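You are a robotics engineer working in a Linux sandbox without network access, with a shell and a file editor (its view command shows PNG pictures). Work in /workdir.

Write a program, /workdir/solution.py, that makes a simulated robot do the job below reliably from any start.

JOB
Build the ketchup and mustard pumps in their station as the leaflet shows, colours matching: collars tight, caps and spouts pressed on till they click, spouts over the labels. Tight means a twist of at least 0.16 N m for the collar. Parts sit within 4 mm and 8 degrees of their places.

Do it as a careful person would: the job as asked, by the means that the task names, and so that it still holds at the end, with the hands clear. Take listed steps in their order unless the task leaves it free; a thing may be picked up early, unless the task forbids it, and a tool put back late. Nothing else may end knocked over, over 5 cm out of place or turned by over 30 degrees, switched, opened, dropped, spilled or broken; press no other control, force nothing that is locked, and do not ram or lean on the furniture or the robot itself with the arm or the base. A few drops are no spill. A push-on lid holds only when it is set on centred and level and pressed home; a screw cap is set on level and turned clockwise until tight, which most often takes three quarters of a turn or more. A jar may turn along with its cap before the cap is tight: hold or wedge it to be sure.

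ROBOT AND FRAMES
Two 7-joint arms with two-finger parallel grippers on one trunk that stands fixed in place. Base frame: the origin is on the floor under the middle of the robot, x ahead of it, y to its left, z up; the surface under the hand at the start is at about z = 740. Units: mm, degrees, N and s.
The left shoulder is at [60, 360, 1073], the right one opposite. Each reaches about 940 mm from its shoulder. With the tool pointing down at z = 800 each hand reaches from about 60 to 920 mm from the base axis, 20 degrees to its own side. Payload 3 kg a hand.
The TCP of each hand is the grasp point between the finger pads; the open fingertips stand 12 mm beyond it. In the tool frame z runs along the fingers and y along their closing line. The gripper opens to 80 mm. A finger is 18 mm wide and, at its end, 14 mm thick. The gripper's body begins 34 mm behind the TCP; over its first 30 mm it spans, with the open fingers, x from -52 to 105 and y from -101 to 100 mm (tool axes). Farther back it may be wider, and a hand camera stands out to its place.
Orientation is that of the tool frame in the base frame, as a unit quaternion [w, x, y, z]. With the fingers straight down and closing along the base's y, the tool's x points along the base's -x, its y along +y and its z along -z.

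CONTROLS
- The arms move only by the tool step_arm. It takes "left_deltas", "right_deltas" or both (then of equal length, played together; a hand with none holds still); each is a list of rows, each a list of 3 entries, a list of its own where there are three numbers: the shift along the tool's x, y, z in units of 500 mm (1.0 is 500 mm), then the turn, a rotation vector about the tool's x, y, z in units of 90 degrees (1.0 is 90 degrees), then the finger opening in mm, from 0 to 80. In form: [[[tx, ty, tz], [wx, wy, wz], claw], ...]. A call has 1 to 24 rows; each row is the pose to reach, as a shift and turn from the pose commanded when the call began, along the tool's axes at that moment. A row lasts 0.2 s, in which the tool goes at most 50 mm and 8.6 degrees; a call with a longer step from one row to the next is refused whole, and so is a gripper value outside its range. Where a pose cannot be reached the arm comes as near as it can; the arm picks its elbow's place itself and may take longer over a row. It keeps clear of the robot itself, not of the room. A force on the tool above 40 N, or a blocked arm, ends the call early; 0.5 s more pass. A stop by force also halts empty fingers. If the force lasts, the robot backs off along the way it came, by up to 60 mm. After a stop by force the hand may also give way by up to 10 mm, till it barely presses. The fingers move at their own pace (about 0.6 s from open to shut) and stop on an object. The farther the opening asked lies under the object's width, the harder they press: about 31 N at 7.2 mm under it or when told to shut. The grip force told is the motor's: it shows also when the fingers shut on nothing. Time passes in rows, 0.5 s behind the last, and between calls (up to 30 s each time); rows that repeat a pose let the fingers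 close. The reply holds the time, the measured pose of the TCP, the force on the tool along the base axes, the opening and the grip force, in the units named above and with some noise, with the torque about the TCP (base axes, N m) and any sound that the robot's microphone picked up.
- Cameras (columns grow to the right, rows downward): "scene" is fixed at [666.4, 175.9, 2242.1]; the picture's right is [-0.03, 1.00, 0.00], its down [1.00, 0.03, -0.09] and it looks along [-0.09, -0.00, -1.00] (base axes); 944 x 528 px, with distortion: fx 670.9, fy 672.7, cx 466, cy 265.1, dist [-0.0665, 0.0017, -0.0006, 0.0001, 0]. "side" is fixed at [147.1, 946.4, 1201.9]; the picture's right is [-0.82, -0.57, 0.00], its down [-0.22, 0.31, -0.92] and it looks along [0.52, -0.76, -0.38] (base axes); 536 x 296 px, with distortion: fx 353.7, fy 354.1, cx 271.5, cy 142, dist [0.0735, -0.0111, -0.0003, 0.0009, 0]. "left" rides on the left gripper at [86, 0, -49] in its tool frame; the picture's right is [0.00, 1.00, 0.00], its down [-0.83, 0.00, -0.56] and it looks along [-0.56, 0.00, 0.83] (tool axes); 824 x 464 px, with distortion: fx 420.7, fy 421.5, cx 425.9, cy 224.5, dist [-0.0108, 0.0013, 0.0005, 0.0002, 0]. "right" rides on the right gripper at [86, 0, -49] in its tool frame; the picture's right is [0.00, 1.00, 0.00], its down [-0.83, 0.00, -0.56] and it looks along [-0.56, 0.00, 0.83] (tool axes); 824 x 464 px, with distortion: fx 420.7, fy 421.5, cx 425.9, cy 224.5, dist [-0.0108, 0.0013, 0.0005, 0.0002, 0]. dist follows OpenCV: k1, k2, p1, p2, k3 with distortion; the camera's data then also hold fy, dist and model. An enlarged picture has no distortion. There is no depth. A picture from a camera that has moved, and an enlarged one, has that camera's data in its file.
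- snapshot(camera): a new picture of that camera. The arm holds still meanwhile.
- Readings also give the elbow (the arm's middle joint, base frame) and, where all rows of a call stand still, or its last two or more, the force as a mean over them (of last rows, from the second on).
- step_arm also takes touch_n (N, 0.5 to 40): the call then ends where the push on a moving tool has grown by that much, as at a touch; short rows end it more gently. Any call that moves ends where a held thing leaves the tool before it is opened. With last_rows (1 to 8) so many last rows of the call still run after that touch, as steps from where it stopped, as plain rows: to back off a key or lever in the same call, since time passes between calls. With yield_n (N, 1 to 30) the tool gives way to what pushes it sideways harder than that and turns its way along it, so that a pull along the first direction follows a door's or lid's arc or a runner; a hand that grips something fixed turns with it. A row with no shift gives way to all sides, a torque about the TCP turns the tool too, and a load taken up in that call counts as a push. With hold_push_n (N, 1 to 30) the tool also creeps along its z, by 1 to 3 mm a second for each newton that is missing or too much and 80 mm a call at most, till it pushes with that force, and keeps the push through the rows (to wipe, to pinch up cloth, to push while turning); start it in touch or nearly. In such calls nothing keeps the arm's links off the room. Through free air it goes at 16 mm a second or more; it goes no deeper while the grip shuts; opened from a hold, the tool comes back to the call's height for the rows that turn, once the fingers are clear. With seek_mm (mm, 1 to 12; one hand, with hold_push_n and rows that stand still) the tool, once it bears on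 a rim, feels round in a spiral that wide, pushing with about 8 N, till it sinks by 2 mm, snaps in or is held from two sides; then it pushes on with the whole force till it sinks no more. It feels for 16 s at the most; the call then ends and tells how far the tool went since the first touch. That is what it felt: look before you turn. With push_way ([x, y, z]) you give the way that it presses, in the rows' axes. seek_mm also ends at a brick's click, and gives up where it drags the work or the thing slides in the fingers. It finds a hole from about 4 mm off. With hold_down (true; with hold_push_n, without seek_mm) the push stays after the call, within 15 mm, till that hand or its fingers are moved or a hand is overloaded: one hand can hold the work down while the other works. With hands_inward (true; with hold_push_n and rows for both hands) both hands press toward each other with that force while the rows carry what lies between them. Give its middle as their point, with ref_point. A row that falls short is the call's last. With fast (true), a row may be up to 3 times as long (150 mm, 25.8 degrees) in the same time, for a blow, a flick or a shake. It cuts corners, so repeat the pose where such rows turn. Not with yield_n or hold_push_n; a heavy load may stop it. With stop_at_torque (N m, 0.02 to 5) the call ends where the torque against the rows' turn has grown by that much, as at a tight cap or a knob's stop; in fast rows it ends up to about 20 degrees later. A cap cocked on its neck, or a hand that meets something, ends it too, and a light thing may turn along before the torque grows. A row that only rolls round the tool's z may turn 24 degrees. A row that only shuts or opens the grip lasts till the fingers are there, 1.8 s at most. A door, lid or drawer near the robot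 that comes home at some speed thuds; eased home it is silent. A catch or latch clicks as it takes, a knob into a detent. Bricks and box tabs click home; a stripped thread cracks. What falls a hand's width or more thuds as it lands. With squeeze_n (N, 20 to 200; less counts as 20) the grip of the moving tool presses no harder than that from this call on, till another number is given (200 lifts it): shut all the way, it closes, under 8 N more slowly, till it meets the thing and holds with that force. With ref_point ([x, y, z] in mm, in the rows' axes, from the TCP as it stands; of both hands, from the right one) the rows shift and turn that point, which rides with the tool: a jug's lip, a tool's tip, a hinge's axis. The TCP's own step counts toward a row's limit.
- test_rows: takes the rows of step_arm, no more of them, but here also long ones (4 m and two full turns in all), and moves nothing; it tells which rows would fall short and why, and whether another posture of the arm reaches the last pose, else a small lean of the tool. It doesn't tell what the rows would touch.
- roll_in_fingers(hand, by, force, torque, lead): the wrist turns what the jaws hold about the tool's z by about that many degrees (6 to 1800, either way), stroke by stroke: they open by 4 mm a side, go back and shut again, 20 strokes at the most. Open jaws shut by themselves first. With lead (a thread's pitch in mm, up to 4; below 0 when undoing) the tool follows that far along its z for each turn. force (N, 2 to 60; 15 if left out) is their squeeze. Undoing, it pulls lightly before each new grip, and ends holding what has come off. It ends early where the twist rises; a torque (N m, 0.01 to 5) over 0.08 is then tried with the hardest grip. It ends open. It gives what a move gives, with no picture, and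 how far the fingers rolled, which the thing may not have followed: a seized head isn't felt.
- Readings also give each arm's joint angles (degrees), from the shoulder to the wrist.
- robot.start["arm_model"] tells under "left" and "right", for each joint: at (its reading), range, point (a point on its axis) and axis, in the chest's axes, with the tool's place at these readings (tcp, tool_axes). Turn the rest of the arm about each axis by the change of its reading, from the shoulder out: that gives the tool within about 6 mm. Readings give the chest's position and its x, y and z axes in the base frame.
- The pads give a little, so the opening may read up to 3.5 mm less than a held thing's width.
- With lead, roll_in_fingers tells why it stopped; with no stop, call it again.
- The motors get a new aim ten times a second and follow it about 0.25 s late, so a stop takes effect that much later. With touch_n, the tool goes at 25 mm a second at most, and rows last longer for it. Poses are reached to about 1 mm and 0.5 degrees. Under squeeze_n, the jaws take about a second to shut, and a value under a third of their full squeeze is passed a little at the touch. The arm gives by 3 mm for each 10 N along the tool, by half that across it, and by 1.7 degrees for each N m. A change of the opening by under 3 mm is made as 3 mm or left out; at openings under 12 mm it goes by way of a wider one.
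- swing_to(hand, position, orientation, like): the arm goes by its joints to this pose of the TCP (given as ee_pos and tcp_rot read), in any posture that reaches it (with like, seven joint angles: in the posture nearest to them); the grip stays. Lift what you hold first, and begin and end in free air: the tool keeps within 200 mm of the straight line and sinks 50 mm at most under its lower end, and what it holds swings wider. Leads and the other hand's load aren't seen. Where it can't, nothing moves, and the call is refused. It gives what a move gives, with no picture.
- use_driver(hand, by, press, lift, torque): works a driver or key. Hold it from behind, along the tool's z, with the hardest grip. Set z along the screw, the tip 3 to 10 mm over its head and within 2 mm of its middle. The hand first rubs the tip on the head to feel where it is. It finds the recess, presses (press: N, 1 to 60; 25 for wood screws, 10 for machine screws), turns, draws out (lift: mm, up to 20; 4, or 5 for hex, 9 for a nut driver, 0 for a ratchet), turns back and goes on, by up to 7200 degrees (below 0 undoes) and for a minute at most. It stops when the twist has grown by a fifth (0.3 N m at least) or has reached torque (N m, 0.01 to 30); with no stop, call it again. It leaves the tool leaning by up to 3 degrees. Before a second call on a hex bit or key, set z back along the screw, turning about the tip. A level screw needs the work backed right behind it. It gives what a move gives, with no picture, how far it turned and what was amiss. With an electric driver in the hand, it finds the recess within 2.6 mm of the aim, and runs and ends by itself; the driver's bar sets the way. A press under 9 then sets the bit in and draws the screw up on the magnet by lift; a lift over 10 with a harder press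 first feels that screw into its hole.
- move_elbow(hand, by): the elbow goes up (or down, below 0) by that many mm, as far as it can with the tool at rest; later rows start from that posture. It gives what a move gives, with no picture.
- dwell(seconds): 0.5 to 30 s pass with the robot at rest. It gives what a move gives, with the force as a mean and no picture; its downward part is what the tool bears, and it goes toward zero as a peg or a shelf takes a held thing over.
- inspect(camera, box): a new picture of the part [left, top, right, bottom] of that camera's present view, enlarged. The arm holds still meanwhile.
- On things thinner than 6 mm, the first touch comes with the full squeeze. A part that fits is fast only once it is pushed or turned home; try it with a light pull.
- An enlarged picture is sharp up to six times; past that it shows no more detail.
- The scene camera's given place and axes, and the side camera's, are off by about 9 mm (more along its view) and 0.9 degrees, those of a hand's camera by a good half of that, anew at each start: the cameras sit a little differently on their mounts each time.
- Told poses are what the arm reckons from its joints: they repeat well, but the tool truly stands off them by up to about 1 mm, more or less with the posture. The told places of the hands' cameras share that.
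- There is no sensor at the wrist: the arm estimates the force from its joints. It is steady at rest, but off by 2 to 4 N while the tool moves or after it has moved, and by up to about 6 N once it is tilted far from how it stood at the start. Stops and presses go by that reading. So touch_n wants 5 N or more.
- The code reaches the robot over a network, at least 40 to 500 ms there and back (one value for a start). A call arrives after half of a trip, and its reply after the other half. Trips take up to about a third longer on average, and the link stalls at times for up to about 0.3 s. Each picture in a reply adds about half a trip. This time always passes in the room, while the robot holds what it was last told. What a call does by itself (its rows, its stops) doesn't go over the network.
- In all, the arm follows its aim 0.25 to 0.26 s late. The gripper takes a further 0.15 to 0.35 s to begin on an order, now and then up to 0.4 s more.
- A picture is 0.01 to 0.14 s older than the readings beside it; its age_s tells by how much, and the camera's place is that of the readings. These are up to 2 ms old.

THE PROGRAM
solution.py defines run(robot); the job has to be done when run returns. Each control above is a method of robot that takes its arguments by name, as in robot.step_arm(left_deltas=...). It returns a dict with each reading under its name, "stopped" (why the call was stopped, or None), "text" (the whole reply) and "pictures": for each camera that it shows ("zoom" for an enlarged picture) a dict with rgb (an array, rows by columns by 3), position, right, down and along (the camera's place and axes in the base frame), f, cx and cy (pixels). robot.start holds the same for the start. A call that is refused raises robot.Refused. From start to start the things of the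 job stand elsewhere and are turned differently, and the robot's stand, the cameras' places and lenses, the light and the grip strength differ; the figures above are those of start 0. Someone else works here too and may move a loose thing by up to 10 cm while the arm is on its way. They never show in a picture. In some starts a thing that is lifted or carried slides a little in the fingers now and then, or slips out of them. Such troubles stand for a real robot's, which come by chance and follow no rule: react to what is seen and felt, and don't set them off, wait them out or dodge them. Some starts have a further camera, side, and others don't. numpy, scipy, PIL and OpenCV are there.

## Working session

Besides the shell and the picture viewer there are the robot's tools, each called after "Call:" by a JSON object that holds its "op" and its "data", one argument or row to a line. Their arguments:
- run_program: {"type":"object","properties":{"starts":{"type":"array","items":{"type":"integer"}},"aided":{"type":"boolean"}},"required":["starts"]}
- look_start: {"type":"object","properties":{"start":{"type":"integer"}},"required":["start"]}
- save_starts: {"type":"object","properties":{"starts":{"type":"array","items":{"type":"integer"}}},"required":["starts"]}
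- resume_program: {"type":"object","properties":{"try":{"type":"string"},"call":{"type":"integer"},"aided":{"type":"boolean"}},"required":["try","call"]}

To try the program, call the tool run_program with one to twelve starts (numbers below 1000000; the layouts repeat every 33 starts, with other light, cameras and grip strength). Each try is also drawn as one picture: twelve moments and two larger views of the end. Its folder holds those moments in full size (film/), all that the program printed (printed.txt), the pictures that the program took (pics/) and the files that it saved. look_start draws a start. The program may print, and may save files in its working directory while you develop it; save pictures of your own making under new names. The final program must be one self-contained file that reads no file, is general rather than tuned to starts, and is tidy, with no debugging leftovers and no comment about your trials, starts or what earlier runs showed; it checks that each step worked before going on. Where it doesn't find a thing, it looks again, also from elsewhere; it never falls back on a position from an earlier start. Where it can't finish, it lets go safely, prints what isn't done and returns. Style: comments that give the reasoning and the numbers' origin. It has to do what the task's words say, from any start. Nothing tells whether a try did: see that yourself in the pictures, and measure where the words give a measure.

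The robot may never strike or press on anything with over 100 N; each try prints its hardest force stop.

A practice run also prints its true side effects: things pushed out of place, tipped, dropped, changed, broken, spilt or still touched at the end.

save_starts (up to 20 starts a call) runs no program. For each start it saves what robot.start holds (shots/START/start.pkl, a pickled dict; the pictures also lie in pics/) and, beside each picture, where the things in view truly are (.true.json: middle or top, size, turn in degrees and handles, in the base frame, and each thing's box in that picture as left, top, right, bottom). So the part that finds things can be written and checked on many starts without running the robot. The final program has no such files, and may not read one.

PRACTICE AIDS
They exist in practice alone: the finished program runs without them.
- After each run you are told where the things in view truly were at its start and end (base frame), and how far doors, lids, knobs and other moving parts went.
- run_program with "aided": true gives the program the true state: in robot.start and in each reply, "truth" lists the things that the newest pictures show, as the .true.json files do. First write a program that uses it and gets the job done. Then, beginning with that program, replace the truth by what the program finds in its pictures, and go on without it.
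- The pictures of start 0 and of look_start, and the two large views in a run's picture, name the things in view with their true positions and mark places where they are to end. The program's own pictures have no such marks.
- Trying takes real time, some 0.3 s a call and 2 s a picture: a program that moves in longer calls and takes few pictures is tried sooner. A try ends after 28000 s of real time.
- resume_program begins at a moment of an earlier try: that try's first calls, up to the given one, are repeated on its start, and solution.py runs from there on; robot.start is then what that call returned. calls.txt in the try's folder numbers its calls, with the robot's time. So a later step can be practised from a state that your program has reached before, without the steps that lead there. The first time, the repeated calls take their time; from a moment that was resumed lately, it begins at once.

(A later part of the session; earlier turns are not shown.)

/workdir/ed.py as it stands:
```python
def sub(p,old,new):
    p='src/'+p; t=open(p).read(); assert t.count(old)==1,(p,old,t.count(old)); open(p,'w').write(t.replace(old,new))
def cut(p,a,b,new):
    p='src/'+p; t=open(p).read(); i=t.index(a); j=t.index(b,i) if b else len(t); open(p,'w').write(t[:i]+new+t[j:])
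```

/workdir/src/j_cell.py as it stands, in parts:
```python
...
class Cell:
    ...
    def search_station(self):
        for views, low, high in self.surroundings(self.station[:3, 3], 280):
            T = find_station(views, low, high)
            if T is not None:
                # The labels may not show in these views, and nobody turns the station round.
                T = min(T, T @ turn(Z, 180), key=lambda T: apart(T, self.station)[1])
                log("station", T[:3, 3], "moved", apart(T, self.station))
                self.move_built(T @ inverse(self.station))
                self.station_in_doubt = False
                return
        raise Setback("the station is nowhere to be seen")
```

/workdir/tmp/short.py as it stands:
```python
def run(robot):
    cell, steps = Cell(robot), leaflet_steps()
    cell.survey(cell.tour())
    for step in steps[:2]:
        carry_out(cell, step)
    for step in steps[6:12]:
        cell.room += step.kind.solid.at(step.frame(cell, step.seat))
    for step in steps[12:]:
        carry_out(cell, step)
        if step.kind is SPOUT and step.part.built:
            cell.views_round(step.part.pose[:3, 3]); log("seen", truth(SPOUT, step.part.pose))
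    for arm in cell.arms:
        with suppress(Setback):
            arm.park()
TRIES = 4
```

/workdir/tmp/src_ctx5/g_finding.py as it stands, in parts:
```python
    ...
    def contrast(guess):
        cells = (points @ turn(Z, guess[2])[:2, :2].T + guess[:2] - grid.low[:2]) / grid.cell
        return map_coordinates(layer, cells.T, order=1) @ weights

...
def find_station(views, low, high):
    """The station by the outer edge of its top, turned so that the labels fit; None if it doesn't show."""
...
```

```bash
cd /workdir && cat src/e_views.py src/f_fitting.py
```

```text
# ----------------------------------------------------------------------------------------------
# Pictures. Only the hand cameras are used: they come close, and they can be calibrated.
# ----------------------------------------------------------------------------------------------

CAMERA = shift(86, 0, -49) @ pose(np.array([[0, 1, 0], [-0.829, 0, -0.559], [-0.559, 0, 0.829]]).T)


def ramp(values, low, high):
    return np.clip((values - low) / (high - low), 0, 1)


class View:
    def __init__(self, picture, arm, hands):
        self.K = np.array([[picture["f"], 0, picture["cx"]], [0, picture.get("fy", picture["f"]), picture["cy"]], [0, 0, 1]])
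        rgb = np.ascontiguousarray(picture["rgb"])
        self.size = rgb.shape[1::-1]
        maps = cv2.initUndistortRectifyMap(self.K, np.array(picture.get("dist", np.zeros(5))), None, self.K, self.size, cv2.CV_32FC1)
        self.rgb = cv2.remap(rgb, *maps, cv2.INTER_CUBIC, borderMode=cv2.BORDER_REPLICATE)
        self.arm, self.posture, self.told_tool, self.hands, self.shades = arm, arm.posture, arm.told, hands, {}
        told = pose(np.array([picture[axis] for axis in ("right", "down", "along")]).T, picture["position"])
        self.on_mount = inverse(arm.told @ CAMERA) @ told
        self.place()

    def place(self):
        """Sets the camera's pose by the arm's calibration."""
        self.tool = self.arm.chain.drift(self.posture, self.arm.offsets) @ self.told_tool
        self.pose = self.tool @ self.arm.camera @ self.on_mount
        self.eye, self.P = self.pose[:3, 3], self.K @ inverse(self.pose)[:3]

    def project(self, points):
        """Pixels and depths."""
        p = points @ self.P[:, :3].T + self.P[:, 3]
        return p[..., :2] / np.maximum(p[..., 2:], 1), p[..., 2]

    def covers(self, pixels, border=3):
        return ((pixels > border) & (pixels < np.array(self.size) - 1 - border)).all(-1)

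    def rays(self, pixels):
        """Directions through the pixels, per mm of depth."""
        return np.concatenate([pixels, np.ones_like(pixels[..., :1])], -1) @ (self.pose[:3, :3] @ np.linalg.inv(self.K)).T

    def blank(self, image, solid, rim):
        """A copy of the image with 0 where the solid shows, and that many pixels round it."""
        mask = np.zeros_like(image)
        for piece in solid.pieces:
            pixels, depths = self.project(piece.reshape(-1, 3))
            if depths.min() > 1:
                cv2.fillConvexPoly(mask, cv2.convexHull(pixels.astype(np.int32)), 1)
        return image * (cv2.dilate(mask, np.ones((2 * rim + 1,) * 2)) == 0)

    def shade(self, name, place):
        """How surely each pixel shows red, yellow, the table's blue, dark, an edge, or steel near that place (1 to 255)."""
        per_mm = np.clip(round(2 * self.K[0, 0] / np.linalg.norm(place - self.eye)) / 2, 1, 6) if name == "steel" else 0
        if (name, per_mm) not in self.shades:
            r, g, b = cv2.split(cv2.GaussianBlur(self.rgb.astype(np.float32), (0, 0), 0.8))
            # Ratios hold in any light; the 12 grey levels quiet the grain in dark places.
            bright = np.maximum(np.maximum(r, g), b) + 12
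            if name == "red":
                sure = ramp((r - np.maximum(g, b) - 0.9 * np.maximum(g - b, 0)) / bright, 0.04, 0.38)
            elif name == "yellow":
                sure = ramp((np.minimum(r, g) - b - 0.9 * np.maximum(r - g, 0)) / bright, 0.05, 0.27)
            elif name == "blue":
                sure = ramp((b - r) / bright, 0.0, 0.2)
            elif name == "dark":
                sure = ramp(-bright, -160, -20)
            elif name == "edge":
                slope = np.hypot(cv2.Sobel(g, -1, 1, 0), cv2.Sobel(g, -1, 0, 1)) / 8
                sure = ramp(slope / (cv2.blur(g, (7, 7)) + 30), 0.012, 0.05)
            else:
                # Steel is a patch of fine glints, above the grain. Closing fills the gaps between a
                # spring's coils; opening then wipes out the thin lines that other things' edges leave.
                fine = np.abs(r - cv2.GaussianBlur(r, (0, 0), max(1.2, 0.6 * per_mm))) / (cv2.blur(r, (9, 9)) + 30)
                sure = ramp(fine - 3 * np.median(fine), 0.005, 0.025)
                for operation, mm in (cv2.MORPH_CLOSE, 5), (cv2.MORPH_OPEN, 7):
                    sure = cv2.morphologyEx(sure, operation, cv2.getStructuringElement(cv2.MORPH_ELLIPSE, (int(mm * per_mm) | 1,) * 2))
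            self.shades[name, per_mm] = (1 + 254 * sure).astype(np.uint8)
        return self.shades[name, per_mm]


def lookup(image, pixels):
    return cv2.remap(image, pixels.astype(np.float32), None, cv2.INTER_LINEAR, borderMode=cv2.BORDER_REPLICATE).astype(np.float32)


class Grid:
    """Cells in a box over the table."""

    def __init__(self, low, high, cell):
        self.low, self.cell = np.array(low, float), cell
        self.shape = tuple(((np.array(high) - low) // cell).astype(int) + 1)

    def places(self, cells):
        return self.low[:np.shape(cells)[-1]] + self.cell * np.asarray(cells)

    def cells(self, places):
        return np.round((places - self.low[:np.shape(places)[-1]]) / self.cell).astype(np.int32)

    def layer(self, view, image, z, known):
        """The image as thrown on the level z; 0 where the view doesn't reach or something known is in the way."""
        H = view.P @ [[0, self.cell, self.low[0]], [self.cell, 0, self.low[1]], [0, 0, z], [0, 0, 1]]
        layer = cv2.warpPerspective(image, H, self.shape[1::-1], flags=cv2.INTER_NEAREST | cv2.WARP_INVERSE_MAP)
        layer[H[2, 0] * np.arange(self.shape[1]) + H[2, 1] * np.arange(self.shape[0])[:, None] < -H[2, 2]] = 0
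        for piece in (view.hands + known).pieces:
            corners = piece.reshape(-1, 3) - view.eye
            level = z - view.eye[2]
            if corners[:, 2].max() > level + 1:
                shadow = view.eye[:2] + corners[:, :2] * level / np.clip(corners[:, 2:], level, -5)
                cv2.fillConvexPoly(layer, cv2.convexHull(self.cells(shadow)[:, ::-1].copy()), 0)
        return layer

    def vote(self, views, shade, known=Solid()):
        """The shade's mean (0 to 1) in each cell over the views that see it; half of that if one view alone does.

        A known thing of the same shade tells nothing about the cells in front of it.
        """
        total, count = np.zeros(self.shape, np.uint16), np.zeros(self.shape, np.uint8)
        for view in views:
            below = view.eye + view.pose[:3, 2] * (view.eye[2] - TABLE) / max(-view.pose[2, 2], 0.5)
            image = view.blank(view.shade(shade, below), known.only(known.shades == shade), 2)
            for k in range(self.shape[2]):
                layer = self.layer(view, image, self.low[2] + k * self.cell, known)
                total[..., k] += layer
                count[..., k] += layer > 0
        return total / (np.float32(255) * np.maximum(count, 2))
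# ----------------------------------------------------------------------------------------------
# Fitting a shape to pictures: its outline is drawn onto the border of its shade.
# ----------------------------------------------------------------------------------------------


def outline(view, solid, spacing):
    """Points on the solid's silhouette, and the outward directions there in the picture."""
    points, outward, owners, hulls = [], [], [], []
    for k, piece in enumerate(solid.pieces):
        corners = piece.reshape(-1, 3)
        pixels = view.project(corners)[0]
        ring = cv2.convexHull(pixels.astype(np.float32), returnPoints=False)[:, 0]
        corners, pixels = corners[np.r_[ring, ring[0]]], pixels[np.r_[ring, ring[0]]]
        normals = unit(np.diff(pixels, axis=0)[:, ::-1] * [1, -1])
        way = np.r_[0, np.cumsum(np.linalg.norm(np.diff(corners, axis=0), axis=1))]
        steps = np.arange(spacing / 2, way[-1], spacing)
        points.append(np.stack([np.interp(steps, way, column) for column in corners.T], 1))
        outward.append(normals[np.searchsorted(way, steps) - 1])
        owners += [k] * len(steps)
        hulls.append((normals, np.sum(normals * pixels[:-1], 1)))
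    points, outward = np.vstack(points), np.vstack(outward)
    pixels, depths = view.project(points)
    beside = pixels + outward * (view.K[0, 0] / np.maximum(depths, 1))[:, None]
    covered = [((beside @ normals.T - offsets).max(1) < 0) & (np.array(owners) != k) for k, (normals, offsets) in enumerate(hulls)]
    keep = ~np.any(covered, 0) & view.covers(pixels) & (depths > 20)
    return points[keep], outward[keep]


def borders(view, shade, points, outward, reach):
    """For each point the border of the shade within `reach` mm: a plane through the eye, and how clear it is."""
    pixels, depths = view.project(points)
    per_mm = view.K[0, 0] / depths[:, None]
    step = np.maximum(reach * per_mm / 10, 0.5)
    offsets = np.arange(-13, 14)
    line = lookup(view.shade(shade, points[0]), pixels[:, None] + (offsets * step)[..., None] * outward[:, None]) / 255
    # A border is a fall of the shade over six steps; of two borders the nearer one counts for more.
    fall = line[:, :-6] - line[:, 6:]
    best = np.argmax(fall * np.exp(-(offsets[3:-3] * step / per_mm / reach) ** 2), 1)[:, None]
    drops = np.take_along_axis(np.maximum(-np.diff(line), 0), best + np.arange(6), 1) + 1e-6
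    found = offsets[0] + best + 0.5 + (drops @ np.arange(6) / drops.sum(1))[:, None]
    planes = np.c_[outward, -np.sum(outward * (pixels + found * step * outward), 1)] @ view.P
    return planes / np.linalg.norm(planes[:, :3], axis=1, keepdims=True), ramp(np.take_along_axis(fall, best, 1)[:, 0], 0.15, 0.5)


def leeway(shifts, turns, frame=np.eye(4)):
    """How far a pose may be off, in mm along and degrees about the frame's axes, as weights."""
    weights = np.zeros((6, 6))
    weights[:3, :3] = frame[:3, :3].T / np.broadcast_to(shifts, 3)[:, None]
    weights[3:, 3:] = frame[:3, :3].T / np.radians(np.broadcast_to(turns, 3))[:, None]
    return weights


def fit(kind, shade, T, views, weights, reaches=(8, 5, 3, 2), known=Solid()):
    """The pose near T that suits the views best, and the share of its outline that the views confirm."""
    first, share, backdrop = T, 0.0, known.only(known.shades == shade)
    spacing = np.ptp(np.r_[kind.shown.low, kind.shown.high], axis=0).max() / 20
    views = [view for view in views if view.covers(view.project(apply(T, kind.middle))[0], -0.2 * view.size[1])]
    for reach in reaches:
        shown, steel, sights = kind.shown.at(T), kind.steel.at(T), []
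        for view in views:
            points, outward = outline(view, shown, spacing)
            if len(points):
                # No border shows behind other things, nor in front of those of the same shade.
                clear = ~(view.hands.hides(view.eye, points, 1.5) | known.hides(view.eye, points, -0.5) | steel.hides(view.eye, points, 1)
                          | backdrop.hides(view.eye, 3 * points - 2 * view.eye, 1))
                if clear.sum() > 3:
                    sights.append((view, apply(inverse(T), points[clear]), outward[clear]))
        if not sights:
            return first, 0.0
        own = np.vstack([points for _, points, _ in sights])
        for _ in range(2):
            planes, clarity = map(np.concatenate, zip(*(borders(view, shade, apply(T, points), outward, reach) for view, points, outward in sights)))
            for _ in range(3):
                points, centre = apply(T, own), apply(T, kind.middle)
                errors = np.sum(planes[:, :3] * points, 1) + planes[:, 3]
                # Neighbouring points err alike, so each is trusted to 1 mm only; strays count less and less.
                trust = np.sqrt(clarity) / (1 + (errors / (0.4 * reach)) ** 2)
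                A = np.c_[planes[:, :3], np.cross(points - centre, planes[:, :3])] * trust[:, None]
                gone = np.r_[centre - apply(first, kind.middle), rotation_vector(T @ inverse(first))]
                change = -np.linalg.solve(A.T @ A + weights.T @ weights, A.T @ (trust * errors) + weights.T @ weights @ gone)
                T = shift(centre + change[:3]) @ twist(change[3:]) @ shift(-centre) @ T
        share = np.sum(clarity * ramp(-np.abs(errors), -1.8, -0.8)) / (len(errors) + 10)
    return T, share


def rested(kind, T, doubt):
    """A fitted pose as the part can rest: upright if it leans by no more than the doubt, and not in the table."""
    if angle_between(T[:3, 2], Z * np.sign(T[2, 2])) < doubt:
        T = aligned(T @ shift(kind.middle), Z * np.sign(T[2, 2])) @ shift(-kind.middle)
    # A part that seems to dip in by more than a fit's error hangs over the table's edge.
    dip = TABLE - apply(T, kind.skin)[:, 2].min()
    return up(T, dip) if 0 < dip < 4 else T


def marks_seen(kind, shade, T, views, known):
    """From 1 if the part's bare marks show as gaps in its shade, to -1 if the shade covers them."""
    marks, shown, values = apply(T, kind.marks), kind.shown.at(T), []
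    for view in views:
        pixels = view.project(marks)[0]
        beyond = marks + 150 * unit(marks - view.eye)
        telling = view.covers(pixels) & shown.hides(view.eye, beyond, -1) & ~(shown + view.hands + known).hides(view.eye, marks)
        # Little light gets into a hole.
        usual = np.percentile(lookup(view.rgb, view.project(apply(T, kind.skin))[0][None])[0].max(1), 70)
        lit = ramp(lookup(view.rgb, pixels[None])[0].max(1) / (usual + 1), 0.35, 0.6)
        values.append((1 - lit * lookup(view.shade(shade, marks[0]), pixels[None])[0] / 127)[telling])
    return np.concatenate(values).sum() / (sum(map(len, values)) + len(marks))


def roundness(views, centres, known):
    """How sharp a border runs round a ball at each of these places, which lie close together.

    A polished ball has no shade of its own. On a rack its outline shows; on the table, the line on which it
    mirrors the horizon. Soft shadows change as much just outside such a line as across it.
    """
    scores, middle = [np.zeros(len(centres))], centres.mean(0)
    for view in views:
        sight = unit(view.eye - middle)
        for line in circle(np.zeros(3), sight, 7), 7 * unit(sight + circle(np.zeros(3), Z, 1)):
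            clear = in_sight(view, middle + line, known)
            if clear.sum() > 20:
                step = max(0.6, np.linalg.norm(middle - view.eye) / view.K[0, 0]) * unit(line - line.mean(0))
                inner, outer, far = (lookup(view.rgb, view.project(centres[:, None] + (line + k * step)[clear])[0]) for k in (-1, 1, 3))
                contrast = np.abs(inner - outer).sum(-1) - np.abs(outer - far).sum(-1)
                scores.append(np.clip(contrast / (outer.sum(-1) + 60) / 0.15, -0.3, 1).mean(1))
    return np.sum(scores, 0) / max(len(scores) - 1, 2)


def in_sight(view, points, known):
    return view.covers(view.project(points)[0], 12) & ~view.hands.hides(view.eye, points, 2) & ~known.hides(view.eye, points, -1)


def glints(views, centre, known):
    """For each view that has the place in sight, how surely a lamp glints there: a white spot that is brighter
    than all on a ring of 3.5 mm round it. Edges, corners and tubes have none."""
    found = []
    for view in views:
        if in_sight(view, centre[None] + 4 * Z, known)[0]:
            ring = circle(np.zeros(3), centre - view.eye, 1)
            spots = centre + np.mgrid[-4.5:4.6:0.5, -4.5:4.6:0.5].reshape(2, -1).T @ ring[[0, 8]]
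            white = lookup(view.rgb, view.project(spots[:, None] + np.vstack([np.zeros(3), 3.5 * ring]))[0]).min(-1)
            found.append(ramp(np.max((white[:, 0] - white[:, 1:].max(1)) / (white[:, 0] + 20)), 0.02, 0.15))
    return found


def fit_ball(centre, views, known, reach):
    """The best place for a ball on the same level, and a score of its roundness and glints: 0.5 to 0.8 for a ball."""
    for span in reach, reach / 6:
        centres = centre + np.mgrid[-1:1:17j, -1:1:17j, 0:1].reshape(3, -1).T * span
        scores = roundness(views, centres, known)
        centre = centres[np.argmax(scores)]
    seen = glints(views, centre, known)
    return shift(centre), np.sqrt(max(scores.max(), 0) * sum(seen) / (len(seen) + 1))
```

```bash
cd /workdir && cat src/g_finding.py; cat tmp/st4.py; cat tmp/o1 tmp/o2
```

```text
# ----------------------------------------------------------------------------------------------
# Finding things without a guess.
# ----------------------------------------------------------------------------------------------


def match_drawing(layer, grid, points, signs, yaws):
    """The place and yaw at which the layer is brightest under the drawing's points of sign +1 and darkest
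    under those of sign -1, and that contrast."""
    weights = signs / np.where(signs > 0, np.sum(signs > 0), np.sum(signs < 0))
    half = int(np.linalg.norm(points, axis=1).max() / grid.cell) + 1
    soft = np.pad(cv2.GaussianBlur(layer, (0, 0), 4 / grid.cell), half)
    trials = []
    for yaw in yaws:
        stencil = np.zeros((2 * half + 1,) * 2, np.float32)
        np.add.at(stencil, tuple(np.round(points @ turn(Z, yaw)[:2, :2].T / grid.cell).astype(int).T + half), weights)
        _, value, _, cell = cv2.minMaxLoc(cv2.matchTemplate(soft, stencil, cv2.TM_CCORR))
        trials.append((value, *grid.places(cell[::-1]), yaw))

    def contrast(guess):
        cells = (points @ turn(Z, guess[2])[:2, :2].T + guess[:2] - grid.low[:2]) / grid.cell
        return map_coordinates(layer, cells.T, order=1) @ weights

    guess = np.array(max(trials)[1:])
    best = minimize(lambda g: -contrast(g), guess, method="Nelder-Mead",
                    options=dict(initial_simplex=guess + np.vstack([np.zeros(3), np.diag([3, 3, 1.5])]), xatol=0.02))
    return shift(*best.x[:2], grid.low[2]) @ turn(Z, best.x[2]), -best.fun


def frames(*rectangles):
    """Points round rectangles that are given by x and y range, sign last; and each point's sign."""
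    lines = [evenly(box(x, y, (0, 0))[0, [0, 1, 2, 3, 0], :2], 3) for x, y, _ in rectangles]
    return np.vstack(lines), np.repeat([r[2] for r in rectangles], [len(line) for line in lines])


def level(views, shade, low, high, z, cell=2, known=Solid()):
    """One level of votes, and its grid."""
    grid = Grid((*low[:2], z), (*high[:2], z), cell)
    return grid.vote(views, shade, known)[..., 0], grid


def find_station(views, low, high):
    """The station by the outer edge of its top, turned so that the labels fit; None if it doesn't show."""
    edges, grid = level(views, "edge", low, high, STATION_TOP, 1.5)
    # An edge at this very height leaves a thin line; all else leaves broad smears, which the top-hat filter drops.
    lines = cv2.morphologyEx(edges, cv2.MORPH_TOPHAT, np.ones((5, 5)))
    drawing = frames(((-132, 132), (-62, 62), 1), ((-140, 140), (-70, 70), -1), ((-4, 4), (-50, 50), -1))
    T, contrast = match_drawing(lines, grid, *drawing, range(0, 180, 3))

    def labels_seen(T):
        seen = 0
        for colour, x in WELLS.items():
            points = apply(T, np.mgrid[x - 35:x + 35:8j, -62:-61, -55:-30:4j].reshape(3, -1).T)
            for view in views:
                pixels = view.project(points)[0]
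                if apply(inverse(T), view.eye)[1] < -62:
                    seen += np.sum(lookup(view.shade(colour, points[0]), pixels[None])[0] * view.covers(pixels))
        return seen

    return max(T, T @ turn(Z, 180), key=labels_seen) if contrast > 0.28 else None


def find_furniture(views, low, high):
    """The table's extent, and the solid of the table and all that stands on and round it for good.

    The racks and the leaflet stand out against the table's blue. A can and a pan take up its far
    corners, and there may be a wall behind any edge but the near one.
    """
    blue, grid = level(views, "blue", low, high, TABLE)
    labels = cv2.connectedComponents(cv2.morphologyEx((blue > 0.5).astype(np.uint8), cv2.MORPH_OPEN, np.ones((3, 3))))[1]
    top = grid.places(np.argwhere(np.isin(labels, np.flatnonzero(np.bincount(labels.flat) > 2000)[1:])))
    low, high = np.percentile(top, [0.2, 99.8], axis=0)

    def footprint(z, length, width, x, y):
        blue, grid = level(views, "blue", (x[0], y[0]), (x[1], y[1]), z)
        drawing = frames(*(((-length / 2 - d, length / 2 + d), (-width / 2 - d, width / 2 + d), np.sign(d)) for d in (-40, -8, -2, 2, 8)))
        return match_drawing(blue, grid, *drawing, range(-45, 45, 3))[0]

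    rack = [RACK_PLATE, *RACK_FITTINGS]
    furniture = LEAFLET.at(footprint(TABLE, 192, 420, (high[0] - 300, high[0]), (low[1], high[1])))
    for side, y in (1, (0, high[1])), (-1, (low[1], 50)):
        furniture += Solid(*(piece * [1, side, 1] for piece in rack)).at(footprint(RACK_TOP, 280, 240, (low[0], high[0] - 150), y))
    far = (high[0] - 190, high[0])
    return low, high, furniture + Solid(box((low[0] - 5, 2000), (-2000, 2000), (0, TABLE)),
                                        box(far, (low[1], low[1] + 200), (TABLE, TABLE + 160)),
                                        box(far, (high[1] - 235, high[1]), (TABLE, TABLE + 110)),
                                        box((high[0], 2000), (-2000, 2000), (0, 2000)),
                                        box((low[0], 2000), (-2000, low[1] - 10), (0, 2000)),
                                        box((low[0], 2000), (high[1] + 10, 2000), (0, TABLE + 200)))


def guesses(kind, votes, grid, count):
    """Different poses in which the kind fills voted cells and has empty ones round it: the best upright
    one, then the best of any turn."""
    # The votes are compared with the part's own cells, both blurred so that a rough turn will do.
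    own = Grid(kind.shown.low.min(0) - 12, kind.shown.high.max(0) + 12, grid.cell)
    places = own.places(np.argwhere(np.ones(own.shape)))
    ideal = gaussian_filter(ramp(-kind.shown.distances(places), -2, 2).reshape(own.shape), 1.2).ravel()
    chance = ideal * np.linalg.norm(places - kind.middle, axis=1) ** (3 if kind is BODY else 1.5)
    sample = np.random.default_rng(0).choice(len(places), 100, replace=False, p=chance / chance.sum())
    places, ideal = places[sample], ideal[sample, None].astype(np.float32)
    margin = 100 // grid.cell
    blurred = np.pad(gaussian_filter(ramp(votes, 0.55, 0.85), 1.2), margin)
    strides = np.array(blurred.strides) // blurred.itemsize
    cells = np.argwhere(votes > 0.65)
    crowding = gaussian_filter(votes * (votes > 0.65), (25 if kind is BODY else 3) / grid.cell, mode="constant")[tuple(cells.T)]
    cells = cells[np.argsort(-crowding)[:4000:4 if kind is BODY else 3]]
    # Directions spread evenly over the sphere by the golden angle; the body's plate is alike on both sides.
    ups = 300 if kind is BODY else 100
    tilts = [np.eye(4)] + [turn(Z, 137.5 * k) @ turn(Y, np.degrees(np.arccos(1 - (2 * k + 1) / ups))) for k in range(ups)]
    turns = [tilt @ turn(Z, spin) @ shift(-kind.middle) for tilt in tilts[:ups // 2 if kind is BODY else None] for spin in kind.spins]
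    starts, scores = (cells + margin) @ strides, []
    for R in turns:
        excess = blurred.ravel()[starts + (np.round(apply(R, places) / grid.cell).astype(int) @ strides)[:, None]] - ideal
        # Where few views meet, the votes are fatter than the part; too little weighs more than too much.
        scores.append(np.exp(-np.mean(np.maximum(0.3 * excess, -excess) ** 2, 0) / np.mean(ideal ** 2)))
    scores, chosen = np.array(scores), []
    tips = np.array([apply(R, [kind.middle + 30 * Z, kind.shown.pieces[-1].mean((0, 1))]) for R in turns])
    while len(chosen) < count and scores.any():
        among = scores if chosen else scores[:len(kind.spins)]
        r, c = np.unravel_index(np.argmax(among), among.shape)
        chosen.append(shift(grid.places(cells[c])) @ turns[r])
        close = np.linalg.norm(cells - cells[c], axis=1) * grid.cell < 20
        scores[:, close] *= np.where(np.linalg.norm(tips - tips[r], axis=2).max(1) < 15, 0, 0.95)[:, None]
    return chosen


def right_way_round(kind, shade, T, views, known):
    """Of the poses that have nearly this outline, the one whose marks show best; and its share."""
    rivals = [fit(kind, shade, T @ other, views, leeway(30, 40), (6, 4, 3, 2), known) for other in (np.eye(4), *kind.alike)]

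    def likelihood(T, share):
        # Parts lie upside down only after a fall.
        return share + (0.4 * marks_seen(kind, shade, T, views, known) + 0.03 * T[2, 2]) * bool(kind.alike) - (not has_room(kind, T, known))

    return max(rivals, key=lambda rival: likelihood(*rival))


def has_room(kind, T, known):
    """Whether the pose leaves all else in peace, within the errors of a far view."""
    cores = np.array([piece.mean((0, 1)) for piece in kind.solid.pieces])
    return known.distances(apply(T, cores)).min() > -1 and known.distances(apply(T, kind.skin)).min() > -6


def find_parts(wanted, shade, views, grid, known):
    """Poses for the wanted kinds of one shade, as far as they show: triples of kind, pose and share.

    A small part fits into the cells of a larger one, so each round takes its finds out of the votes.
    """
    wanted, found = list(wanted), []
    for least in (0.5, 0.42, 0.35) if shade == "steel" else (0.78, 0.65, 0.5):
        if not wanted:
            break
        votes = grid.vote(views, shade, known)
        cells = np.argwhere(votes > 0.3)
        votes[tuple(cells[distances_in_lots(known, grid.places(cells)) < 2].T)] = 0
        trials = [(kind, *fit(kind, shade, T, views, leeway(30, 40), (20, 20, 14, 8, 5, 3) if kind is BODY else (10, 8, 5, 3), known))
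                  for kind in dict.fromkeys(wanted) for T in guesses(kind, votes, grid, 5)]
        # Most parts stand upright, and a squat one may have been fitted on its side.
        trials += [(kind, *fit(kind, shade, shift(apply(T, kind.middle) - kind.middle), views, leeway(30, 10), (6, 4, 3), known))
                   for kind, T, share in trials if kind in (COLLAR, CAP) and share > 0.5 and T[2, 2] < 0.98]
        for kind, T, share in sorted(trials, key=lambda trial: -trial[2]):
            if kind in wanted and share > least - 0.1 and known.distances(apply(T, [kind.middle]))[0] > 0:
                T, share = right_way_round(kind, shade, T, views, known)
                if share > least and has_room(kind, T, known):
                    wanted.remove(kind)
                    found.append((kind, T, share))
                    known += kind.solid.at(T, shade)
    return found


def distances_in_lots(solid, points):
    return np.concatenate([np.zeros(0)] + [solid.distances(points[k:k + 2000]) for k in range(0, len(points), 2000)])


def find_balls(count, views, low, high, known):
    """Poses and scores of balls that rest on the table, a rack, the station or a pump's plate."""
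    trials = []
    for floor in TABLE, RACK_TOP, STATION_TOP, STATION_TOP + 5:
        edges, grid = level(views, "edge", low, high, floor + 7, 2, known)
        blobs = cv2.GaussianBlur(edges, (0, 0), 2) - cv2.GaussianBlur(edges, (0, 0), 6)
        peaks = grid.places(np.argwhere((blobs == cv2.dilate(blobs, np.ones((5, 5)))) & (blobs > 0.08)))
        for x, y in peaks:
            centre = np.array([x, y, floor + 7])
            above, below = known.distances(np.array([centre, centre - 9 * Z]))
            if above > 4 and below < 0:
                trials.append(fit_ball(centre, views, known, 7))
    found = []
    for T, score in sorted(trials, key=lambda trial: -trial[1]):
        if len(found) < count and score > 0.35 and known.distances(T[None, :3, 3])[0] > 5:
            found.append((BALL, T, score))
            known += BALL.solid.at(T)
    return found
import sys; sys.path.insert(0,'.')
from sv import *
import re
f='runs/026_start10'; V=run_views(f); room,st,P,lo,hi=pickle.load(open('tmp/world10.pkl','rb'))
print([k for k in V if k>650])
G['match_drawing']=lambda *a,m=match_drawing:(r:=m(*a),print('contrast',r[1]))[0]
for a,b in (655,675),(680,706),(712,745):
    vs=[v for k,v in V.items() if a<=k<=b]; T=find_station(vs,st[:2,3]-250,st[:2,3]+250); print(len(vs),None if T is None else (T[:3,3],heading(T[:3,0])))
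print(st[:3,3])
```

```bash
cd /workdir && sed -i 's/carry_out(cell, step)/carry_out(cell, step, [])/' tmp/short.py && python - <<'E'
from ed import *
sub('g_finding.py','def find_station(views, low, high):\n    """The station by the outer edge of its top, turned so that the labels fit; None if it doesn\'t show."""','def find_station(views, low, high, least=0.28):\n    """The station by the outer edge of its top, turned so that the labels fit; None if that edge has too little\n    contrast. An empty station gives about 0.5, one with pumps in it 0.2."""')
sub('g_finding.py','if contrast > 0.28 else None','if contrast > least else None')
sub('j_cell.py','T = find_station(views, low, high)\n            if T is not None:\n                # The labels','T = find_station(views, low, high, 0.12)\n            if T is not None:\n                # The labels')
E
sed -i 's/st\[:2,3\]+250)/st[:2,3]+250,0.12)/' tmp/st4.py; python tmp/st4.py; python build.py dev tmp/short.py; cat tmp/o1 tmp/o2
```

```text
[653, 659, 662, 665, 668, 671, 674, 678, 685, 691, 694, 697, 700, 703, 706, 710, 717, 722, 725, 728, 731, 734, 737, 741, 748, 754, 757, 760, 763, 766, 769, 773]
contrast 0.1856110762897672
6 (array([642.8,  61.9, 835. ]), np.float64(179.93076836236503))
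contrast 0.18033381568213389
7 (array([642.8,  62. , 835. ]), np.float64(-179.9883481358571))
contrast 0.2647162230134828
8 (array([643.6,  64.4, 835. ]), np.float64(-178.85977227265533))
[643.8  64.9 835. ]
2092 lines
```

Call:
{"op": "run_program", "data": {
  "starts": [0,3,6,10],
  "aided": true
}}

```text
start 0: the program ran to its end; ended at 548 s after 303 calls; force stops 0; side effects: none; picture: runs/027_start0/film.png
truly, at the start (base frame, mm): sauce station middle [737.0, 134.0, 787.0], turned 97.0 degrees; pump body middle [720.0, 495.0, 807.0], turned -90.0 degrees; valve ball middle [622.0, 297.0, 747.0], turned 29.0 degrees; valve ball middle [593.0, 219.0, 747.0], turned -143.0 degrees; spring middle [820.0, 312.0, 775.0], turned 97.0 degrees; plunger middle [558.0, 292.0, 777.0], turned -62.0 degrees; pump body middle [720.0, -195.0, 807.0], turned -90.0 degrees; valve ball middle [491.0, -133.0, 747.0], turned -25.0 degrees; valve ball middle [684.0, -33.0, 755.0], turned 113.0 degrees; spring middle [705.0, -292.0, 775.0], turned -152.0 degrees; plunger middle [493.0, 214.0, 777.0], turned 24.0 degrees; collar middle [458.0, 468.0, 749.0], turned -54.0 degrees; plunger cap middle [490.0, 544.0, 755.0], turned -1.0 degrees; spout middle [559.0, 495.0, 760.0], turned -74.0 degrees; collar middle [463.0, -73.0, 749.0], turned 79.0 degrees; plunger cap middle [823.0, -101.0, 751.0], turned 60.0 degrees
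truly, at the end (base frame, mm): sauce station middle [737.0, 134.0, 787.0], turned 97.0 degrees; pump body middle [746.0, 69.0, 806.0], turned 97.0 degrees; valve ball middle [779.0, 73.0, 847.0], turned 82.0 degrees; valve ball middle [593.0, 219.0, 747.0], turned -143.0 degrees; spring middle [820.0, 312.0, 775.0], turned 97.0 degrees; plunger middle [558.0, 292.0, 777.0], turned -62.0 degrees; pump body middle [729.0, 199.0, 806.0], turned 97.0 degrees; valve ball middle [684.0, -33.0, 755.0], turned 113.0 degrees; spring middle [705.0, -292.0, 775.0], turned -152.0 degrees; plunger middle [493.0, 214.0, 777.0], turned 24.0 degrees; collar middle [458.0, 468.0, 749.0], turned -54.0 degrees; plunger cap middle [490.0, 544.0, 755.0], turned -1.0 degrees; spout middle [805.0, 76.0, 870.0], turned 98.0 degrees; collar middle [463.0, -73.0, 749.0], turned 79.0 degrees; plunger cap middle [823.0, -101.0, 751.0], turned 60.0 degrees; spout middle [788.0, 207.0, 870.0], turned 97.0 degrees
red pump's outlet ball: the steel ball lies otherwise than it seemed from afar
yellow pump's outlet ball: the steel ball lies otherwise than it seemed from afar
red pump's spout: the red spout has to be taken anew

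start 3: the program ran to its end; ended at 720 s after 344 calls; force stops 0; side effects: none; picture: runs/027_start3/film.png
truly, at the start (base frame, mm): sauce station middle [656.0, 104.0, 787.0], turned -89.0 degrees; pump body middle [798.0, 464.0, 807.0], turned -95.0 degrees; valve ball middle [855.0, 209.0, 747.0], turned -27.0 degrees; valve ball middle [527.0, 202.0, 747.0], turned -9.0 degrees; spring middle [874.0, 17.0, 775.0], turned 112.0 degrees; plunger middle [770.0, 162.0, 777.0], turned -110.0 degrees; pump body middle [784.0, -288.0, 807.0], turned -91.0 degrees; valve ball middle [752.0, -84.0, 747.0], turned -106.0 degrees; valve ball middle [563.0, -56.0, 747.0], turned -9.0 degrees; spring middle [757.0, 243.0, 775.0], turned -45.0 degrees; plunger middle [807.0, 33.0, 777.0], turned -97.0 degrees; collar middle [525.0, 251.0, 749.0], turned -174.0 degrees; plunger cap middle [594.0, 389.0, 759.0], turned -149.0 degrees; spout middle [707.0, 529.0, 754.0], turned -137.0 degrees; collar middle [807.0, -47.0, 749.0], turned 141.0 degrees; plunger cap middle [634.0, -106.0, 756.0], turned -16.0 degrees
truly, at the end (base frame, mm): sauce station middle [656.0, 104.0, 787.0], turned -89.0 degrees; pump body middle [656.0, 169.0, 806.0], turned -89.0 degrees; valve ball middle [527.0, 202.0, 747.0], turned -9.0 degrees; spring middle [874.0, 17.0, 775.0], turned 112.0 degrees; plunger middle [770.0, 162.0, 777.0], turned -110.0 degrees; pump body middle [656.0, 37.0, 806.0], turned -89.0 degrees; valve ball middle [752.0, -84.0, 747.0], turned -106.0 degrees; spring middle [757.0, 243.0, 775.0], turned -45.0 degrees; plunger middle [807.0, 33.0, 777.0], turned -97.0 degrees; collar middle [525.0, 251.0, 749.0], turned -174.0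 degrees; plunger cap middle [594.0, 388.0, 759.0], turned -149.0 degrees; spout middle [596.0, 170.0, 870.0], turned -95.0 degrees; collar middle [807.0, -47.0, 749.0], turned 141.0 degrees; plunger cap middle [634.0, -106.0, 756.0], turned -16.0 degrees; spout middle [597.0, 36.0, 870.0], turned -89.0 degrees
red pump's outlet ball: the steel ball lies otherwise than it seemed from afar
yellow pump's outlet ball: the right hand got no hold of the steel ball
yellow pump's outlet ball: the steel ball lies otherwise than it seemed from afar
red pump's spout: the red spout has to be taken anew

start 6: the program ran to its end; ended at 502 s after 298 calls; force stops 0; side effects: none; picture: runs/027_start6/film.png
truly, at the start (base frame, mm): sauce station middle [668.0, 136.0, 787.0], turned -91.0 degrees; pump body middle [682.0, 499.0, 807.0], turned -91.0 degrees; valve ball middle [706.0, 641.0, 747.0], turned -81.0 degrees; valve ball middle [649.0, 578.0, 747.0], turned -92.0 degrees; spring middle [537.0, 159.0, 775.0], turned 80.0 degrees; plunger middle [574.0, 465.0, 785.0], turned -147.0 degrees; pump body middle [720.0, -195.0, 807.0], turned -90.0 degrees; valve ball middle [467.0, -222.0, 747.0], turned -169.0 degrees; valve ball middle [544.0, 2.0, 747.0], turned 146.0 degrees; spring middle [809.0, 69.0, 775.0], turned -53.0 degrees; plunger middle [527.0, -167.0, 785.0], turned -145.0 degrees; collar middle [816.0, 305.0, 749.0], turned 4.0 degrees; plunger cap middle [564.0, 340.0, 759.0], turned 152.0 degrees; spout middle [526.0, 551.0, 760.0], turned 150.0 degrees; collar middle [505.0, -289.0, 749.0], turned -26.0 degrees; plunger cap middle [810.0, 9.0, 751.0], turned -54.0 degrees
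truly, at the end (base frame, mm): sauce station middle [668.0, 136.0, 787.0], turned -91.0 degrees; pump body middle [670.0, 203.0, 806.0], turned -91.0 degrees; valve ball middle [636.0, 204.0, 847.0], turned -165.0 degrees; valve ball middle [649.0, 578.0, 747.0], turned -92.0 degrees; spring middle [537.0, 159.0, 775.0], turned 80.0 degrees; plunger middle [574.0, 465.0, 785.0], turned -147.0 degrees; pump body middle [668.0, 69.0, 806.0], turned -91.0 degrees; valve ball middle [467.0, -222.0, 747.0], turned -169.0 degrees; spring middle [809.0, 69.0, 775.0], turned -53.0 degrees; plunger middle [529.0, -165.0, 785.0], turned -158.0 degrees; collar middle [816.0, 305.0, 749.0], turned 4.0 degrees; plunger cap middle [564.0, 340.0, 759.0], turned 152.0 degrees; spout middle [611.0, 208.0, 870.0], turned -100.0 degrees; collar middle [505.0, -289.0, 749.0], turned -26.0 degrees; plunger cap middle [810.0, 9.0, 751.0], turned -54.0 degrees; spout middle [608.0, 70.0, 870.0], turned -91.0 degrees
red pump's outlet ball: the steel ball lies otherwise than it seemed from afar
yellow pump's outlet ball: the right hand got no hold of the steel ball
yellow pump's outlet ball: the steel ball lies otherwise than it seemed from afar

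start 10: the program ran to its end; ended at 404 s after 271 calls; force stops 0; side effects: sp spout yellow is still touched; picture: runs/027_start10/film.png
truly, at the start (base frame, mm): sauce station middle [644.0, 65.0, 787.0], turned -179.0 degrees; pump body middle [767.0, 476.0, 807.0], turned -85.0 degrees; valve ball middle [512.0, 271.0, 747.0], turned -39.0 degrees; valve ball middle [808.0, 252.0, 747.0], turned 83.0 degrees; spring middle [880.0, 399.0, 751.0], turned -86.0 degrees; plunger middle [677.0, 537.0, 785.0], turned -35.0 degrees; pump body middle [741.0, -297.0, 807.0], turned -98.0 degrees; valve ball middle [558.0, -309.0, 755.0], turned 167.0 degrees; valve ball middle [647.0, 165.0, 747.0], turned -107.0 degrees; spring middle [858.0, -226.0, 751.0], turned 81.0 degrees; plunger middle [733.0, -56.0, 777.0], turned 118.0 degrees; collar middle [655.0, 341.0, 757.0], turned 31.0 degrees; plunger cap middle [580.0, 216.0, 751.0], turned 49.0 degrees; spout middle [582.0, 492.0, 760.0], turned -2.0 degrees; collar middle [464.0, -6.0, 749.0], turned 32.0 degrees; plunger cap middle [611.0, -96.0, 756.0], turned 96.0 degrees
truly, at the end (base frame, mm): sauce station middle [644.0, 65.0, 787.0], turned -179.0 degrees; pump body middle [711.0, 67.0, 806.0], turned -179.0 degrees; valve ball middle [710.0, 101.0, 847.0], turned 133.0 degrees; valve ball middle [808.0, 252.0, 747.0], turned 83.0 degrees; spring middle [880.0, 399.0, 751.0], turned -86.0 degrees; plunger middle [677.0, 537.0, 785.0], turned -35.0 degrees; pump body middle [578.0, 64.0, 806.0], turned -179.0 degrees; valve ball middle [577.0, 97.0, 847.0], turned -31.0 degrees; valve ball middle [647.0, 165.0, 747.0], turned -107.0 degrees; spring middle [858.0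, -226.0, 751.0], turned 81.0 degrees; plunger middle [733.0, -56.0, 777.0], turned 118.0 degrees; collar middle [655.0, 341.0, 757.0], turned 31.0 degrees; plunger cap middle [580.0, 216.0, 751.0], turned 49.0 degrees; spout middle [710.0, 127.0, 870.0], turned -179.0 degrees; collar middle [464.0, -6.0, 749.0], turned 32.0 degrees; plunger cap middle [611.0, -96.0, 756.0], turned 96.0 degrees
yellow pump's spout: the left arm finds no way
yellow pump's spout: the left arm finds no way
yellow pump's spout: the left arm finds no way
yellow pump's spout: the left arm finds no way
```

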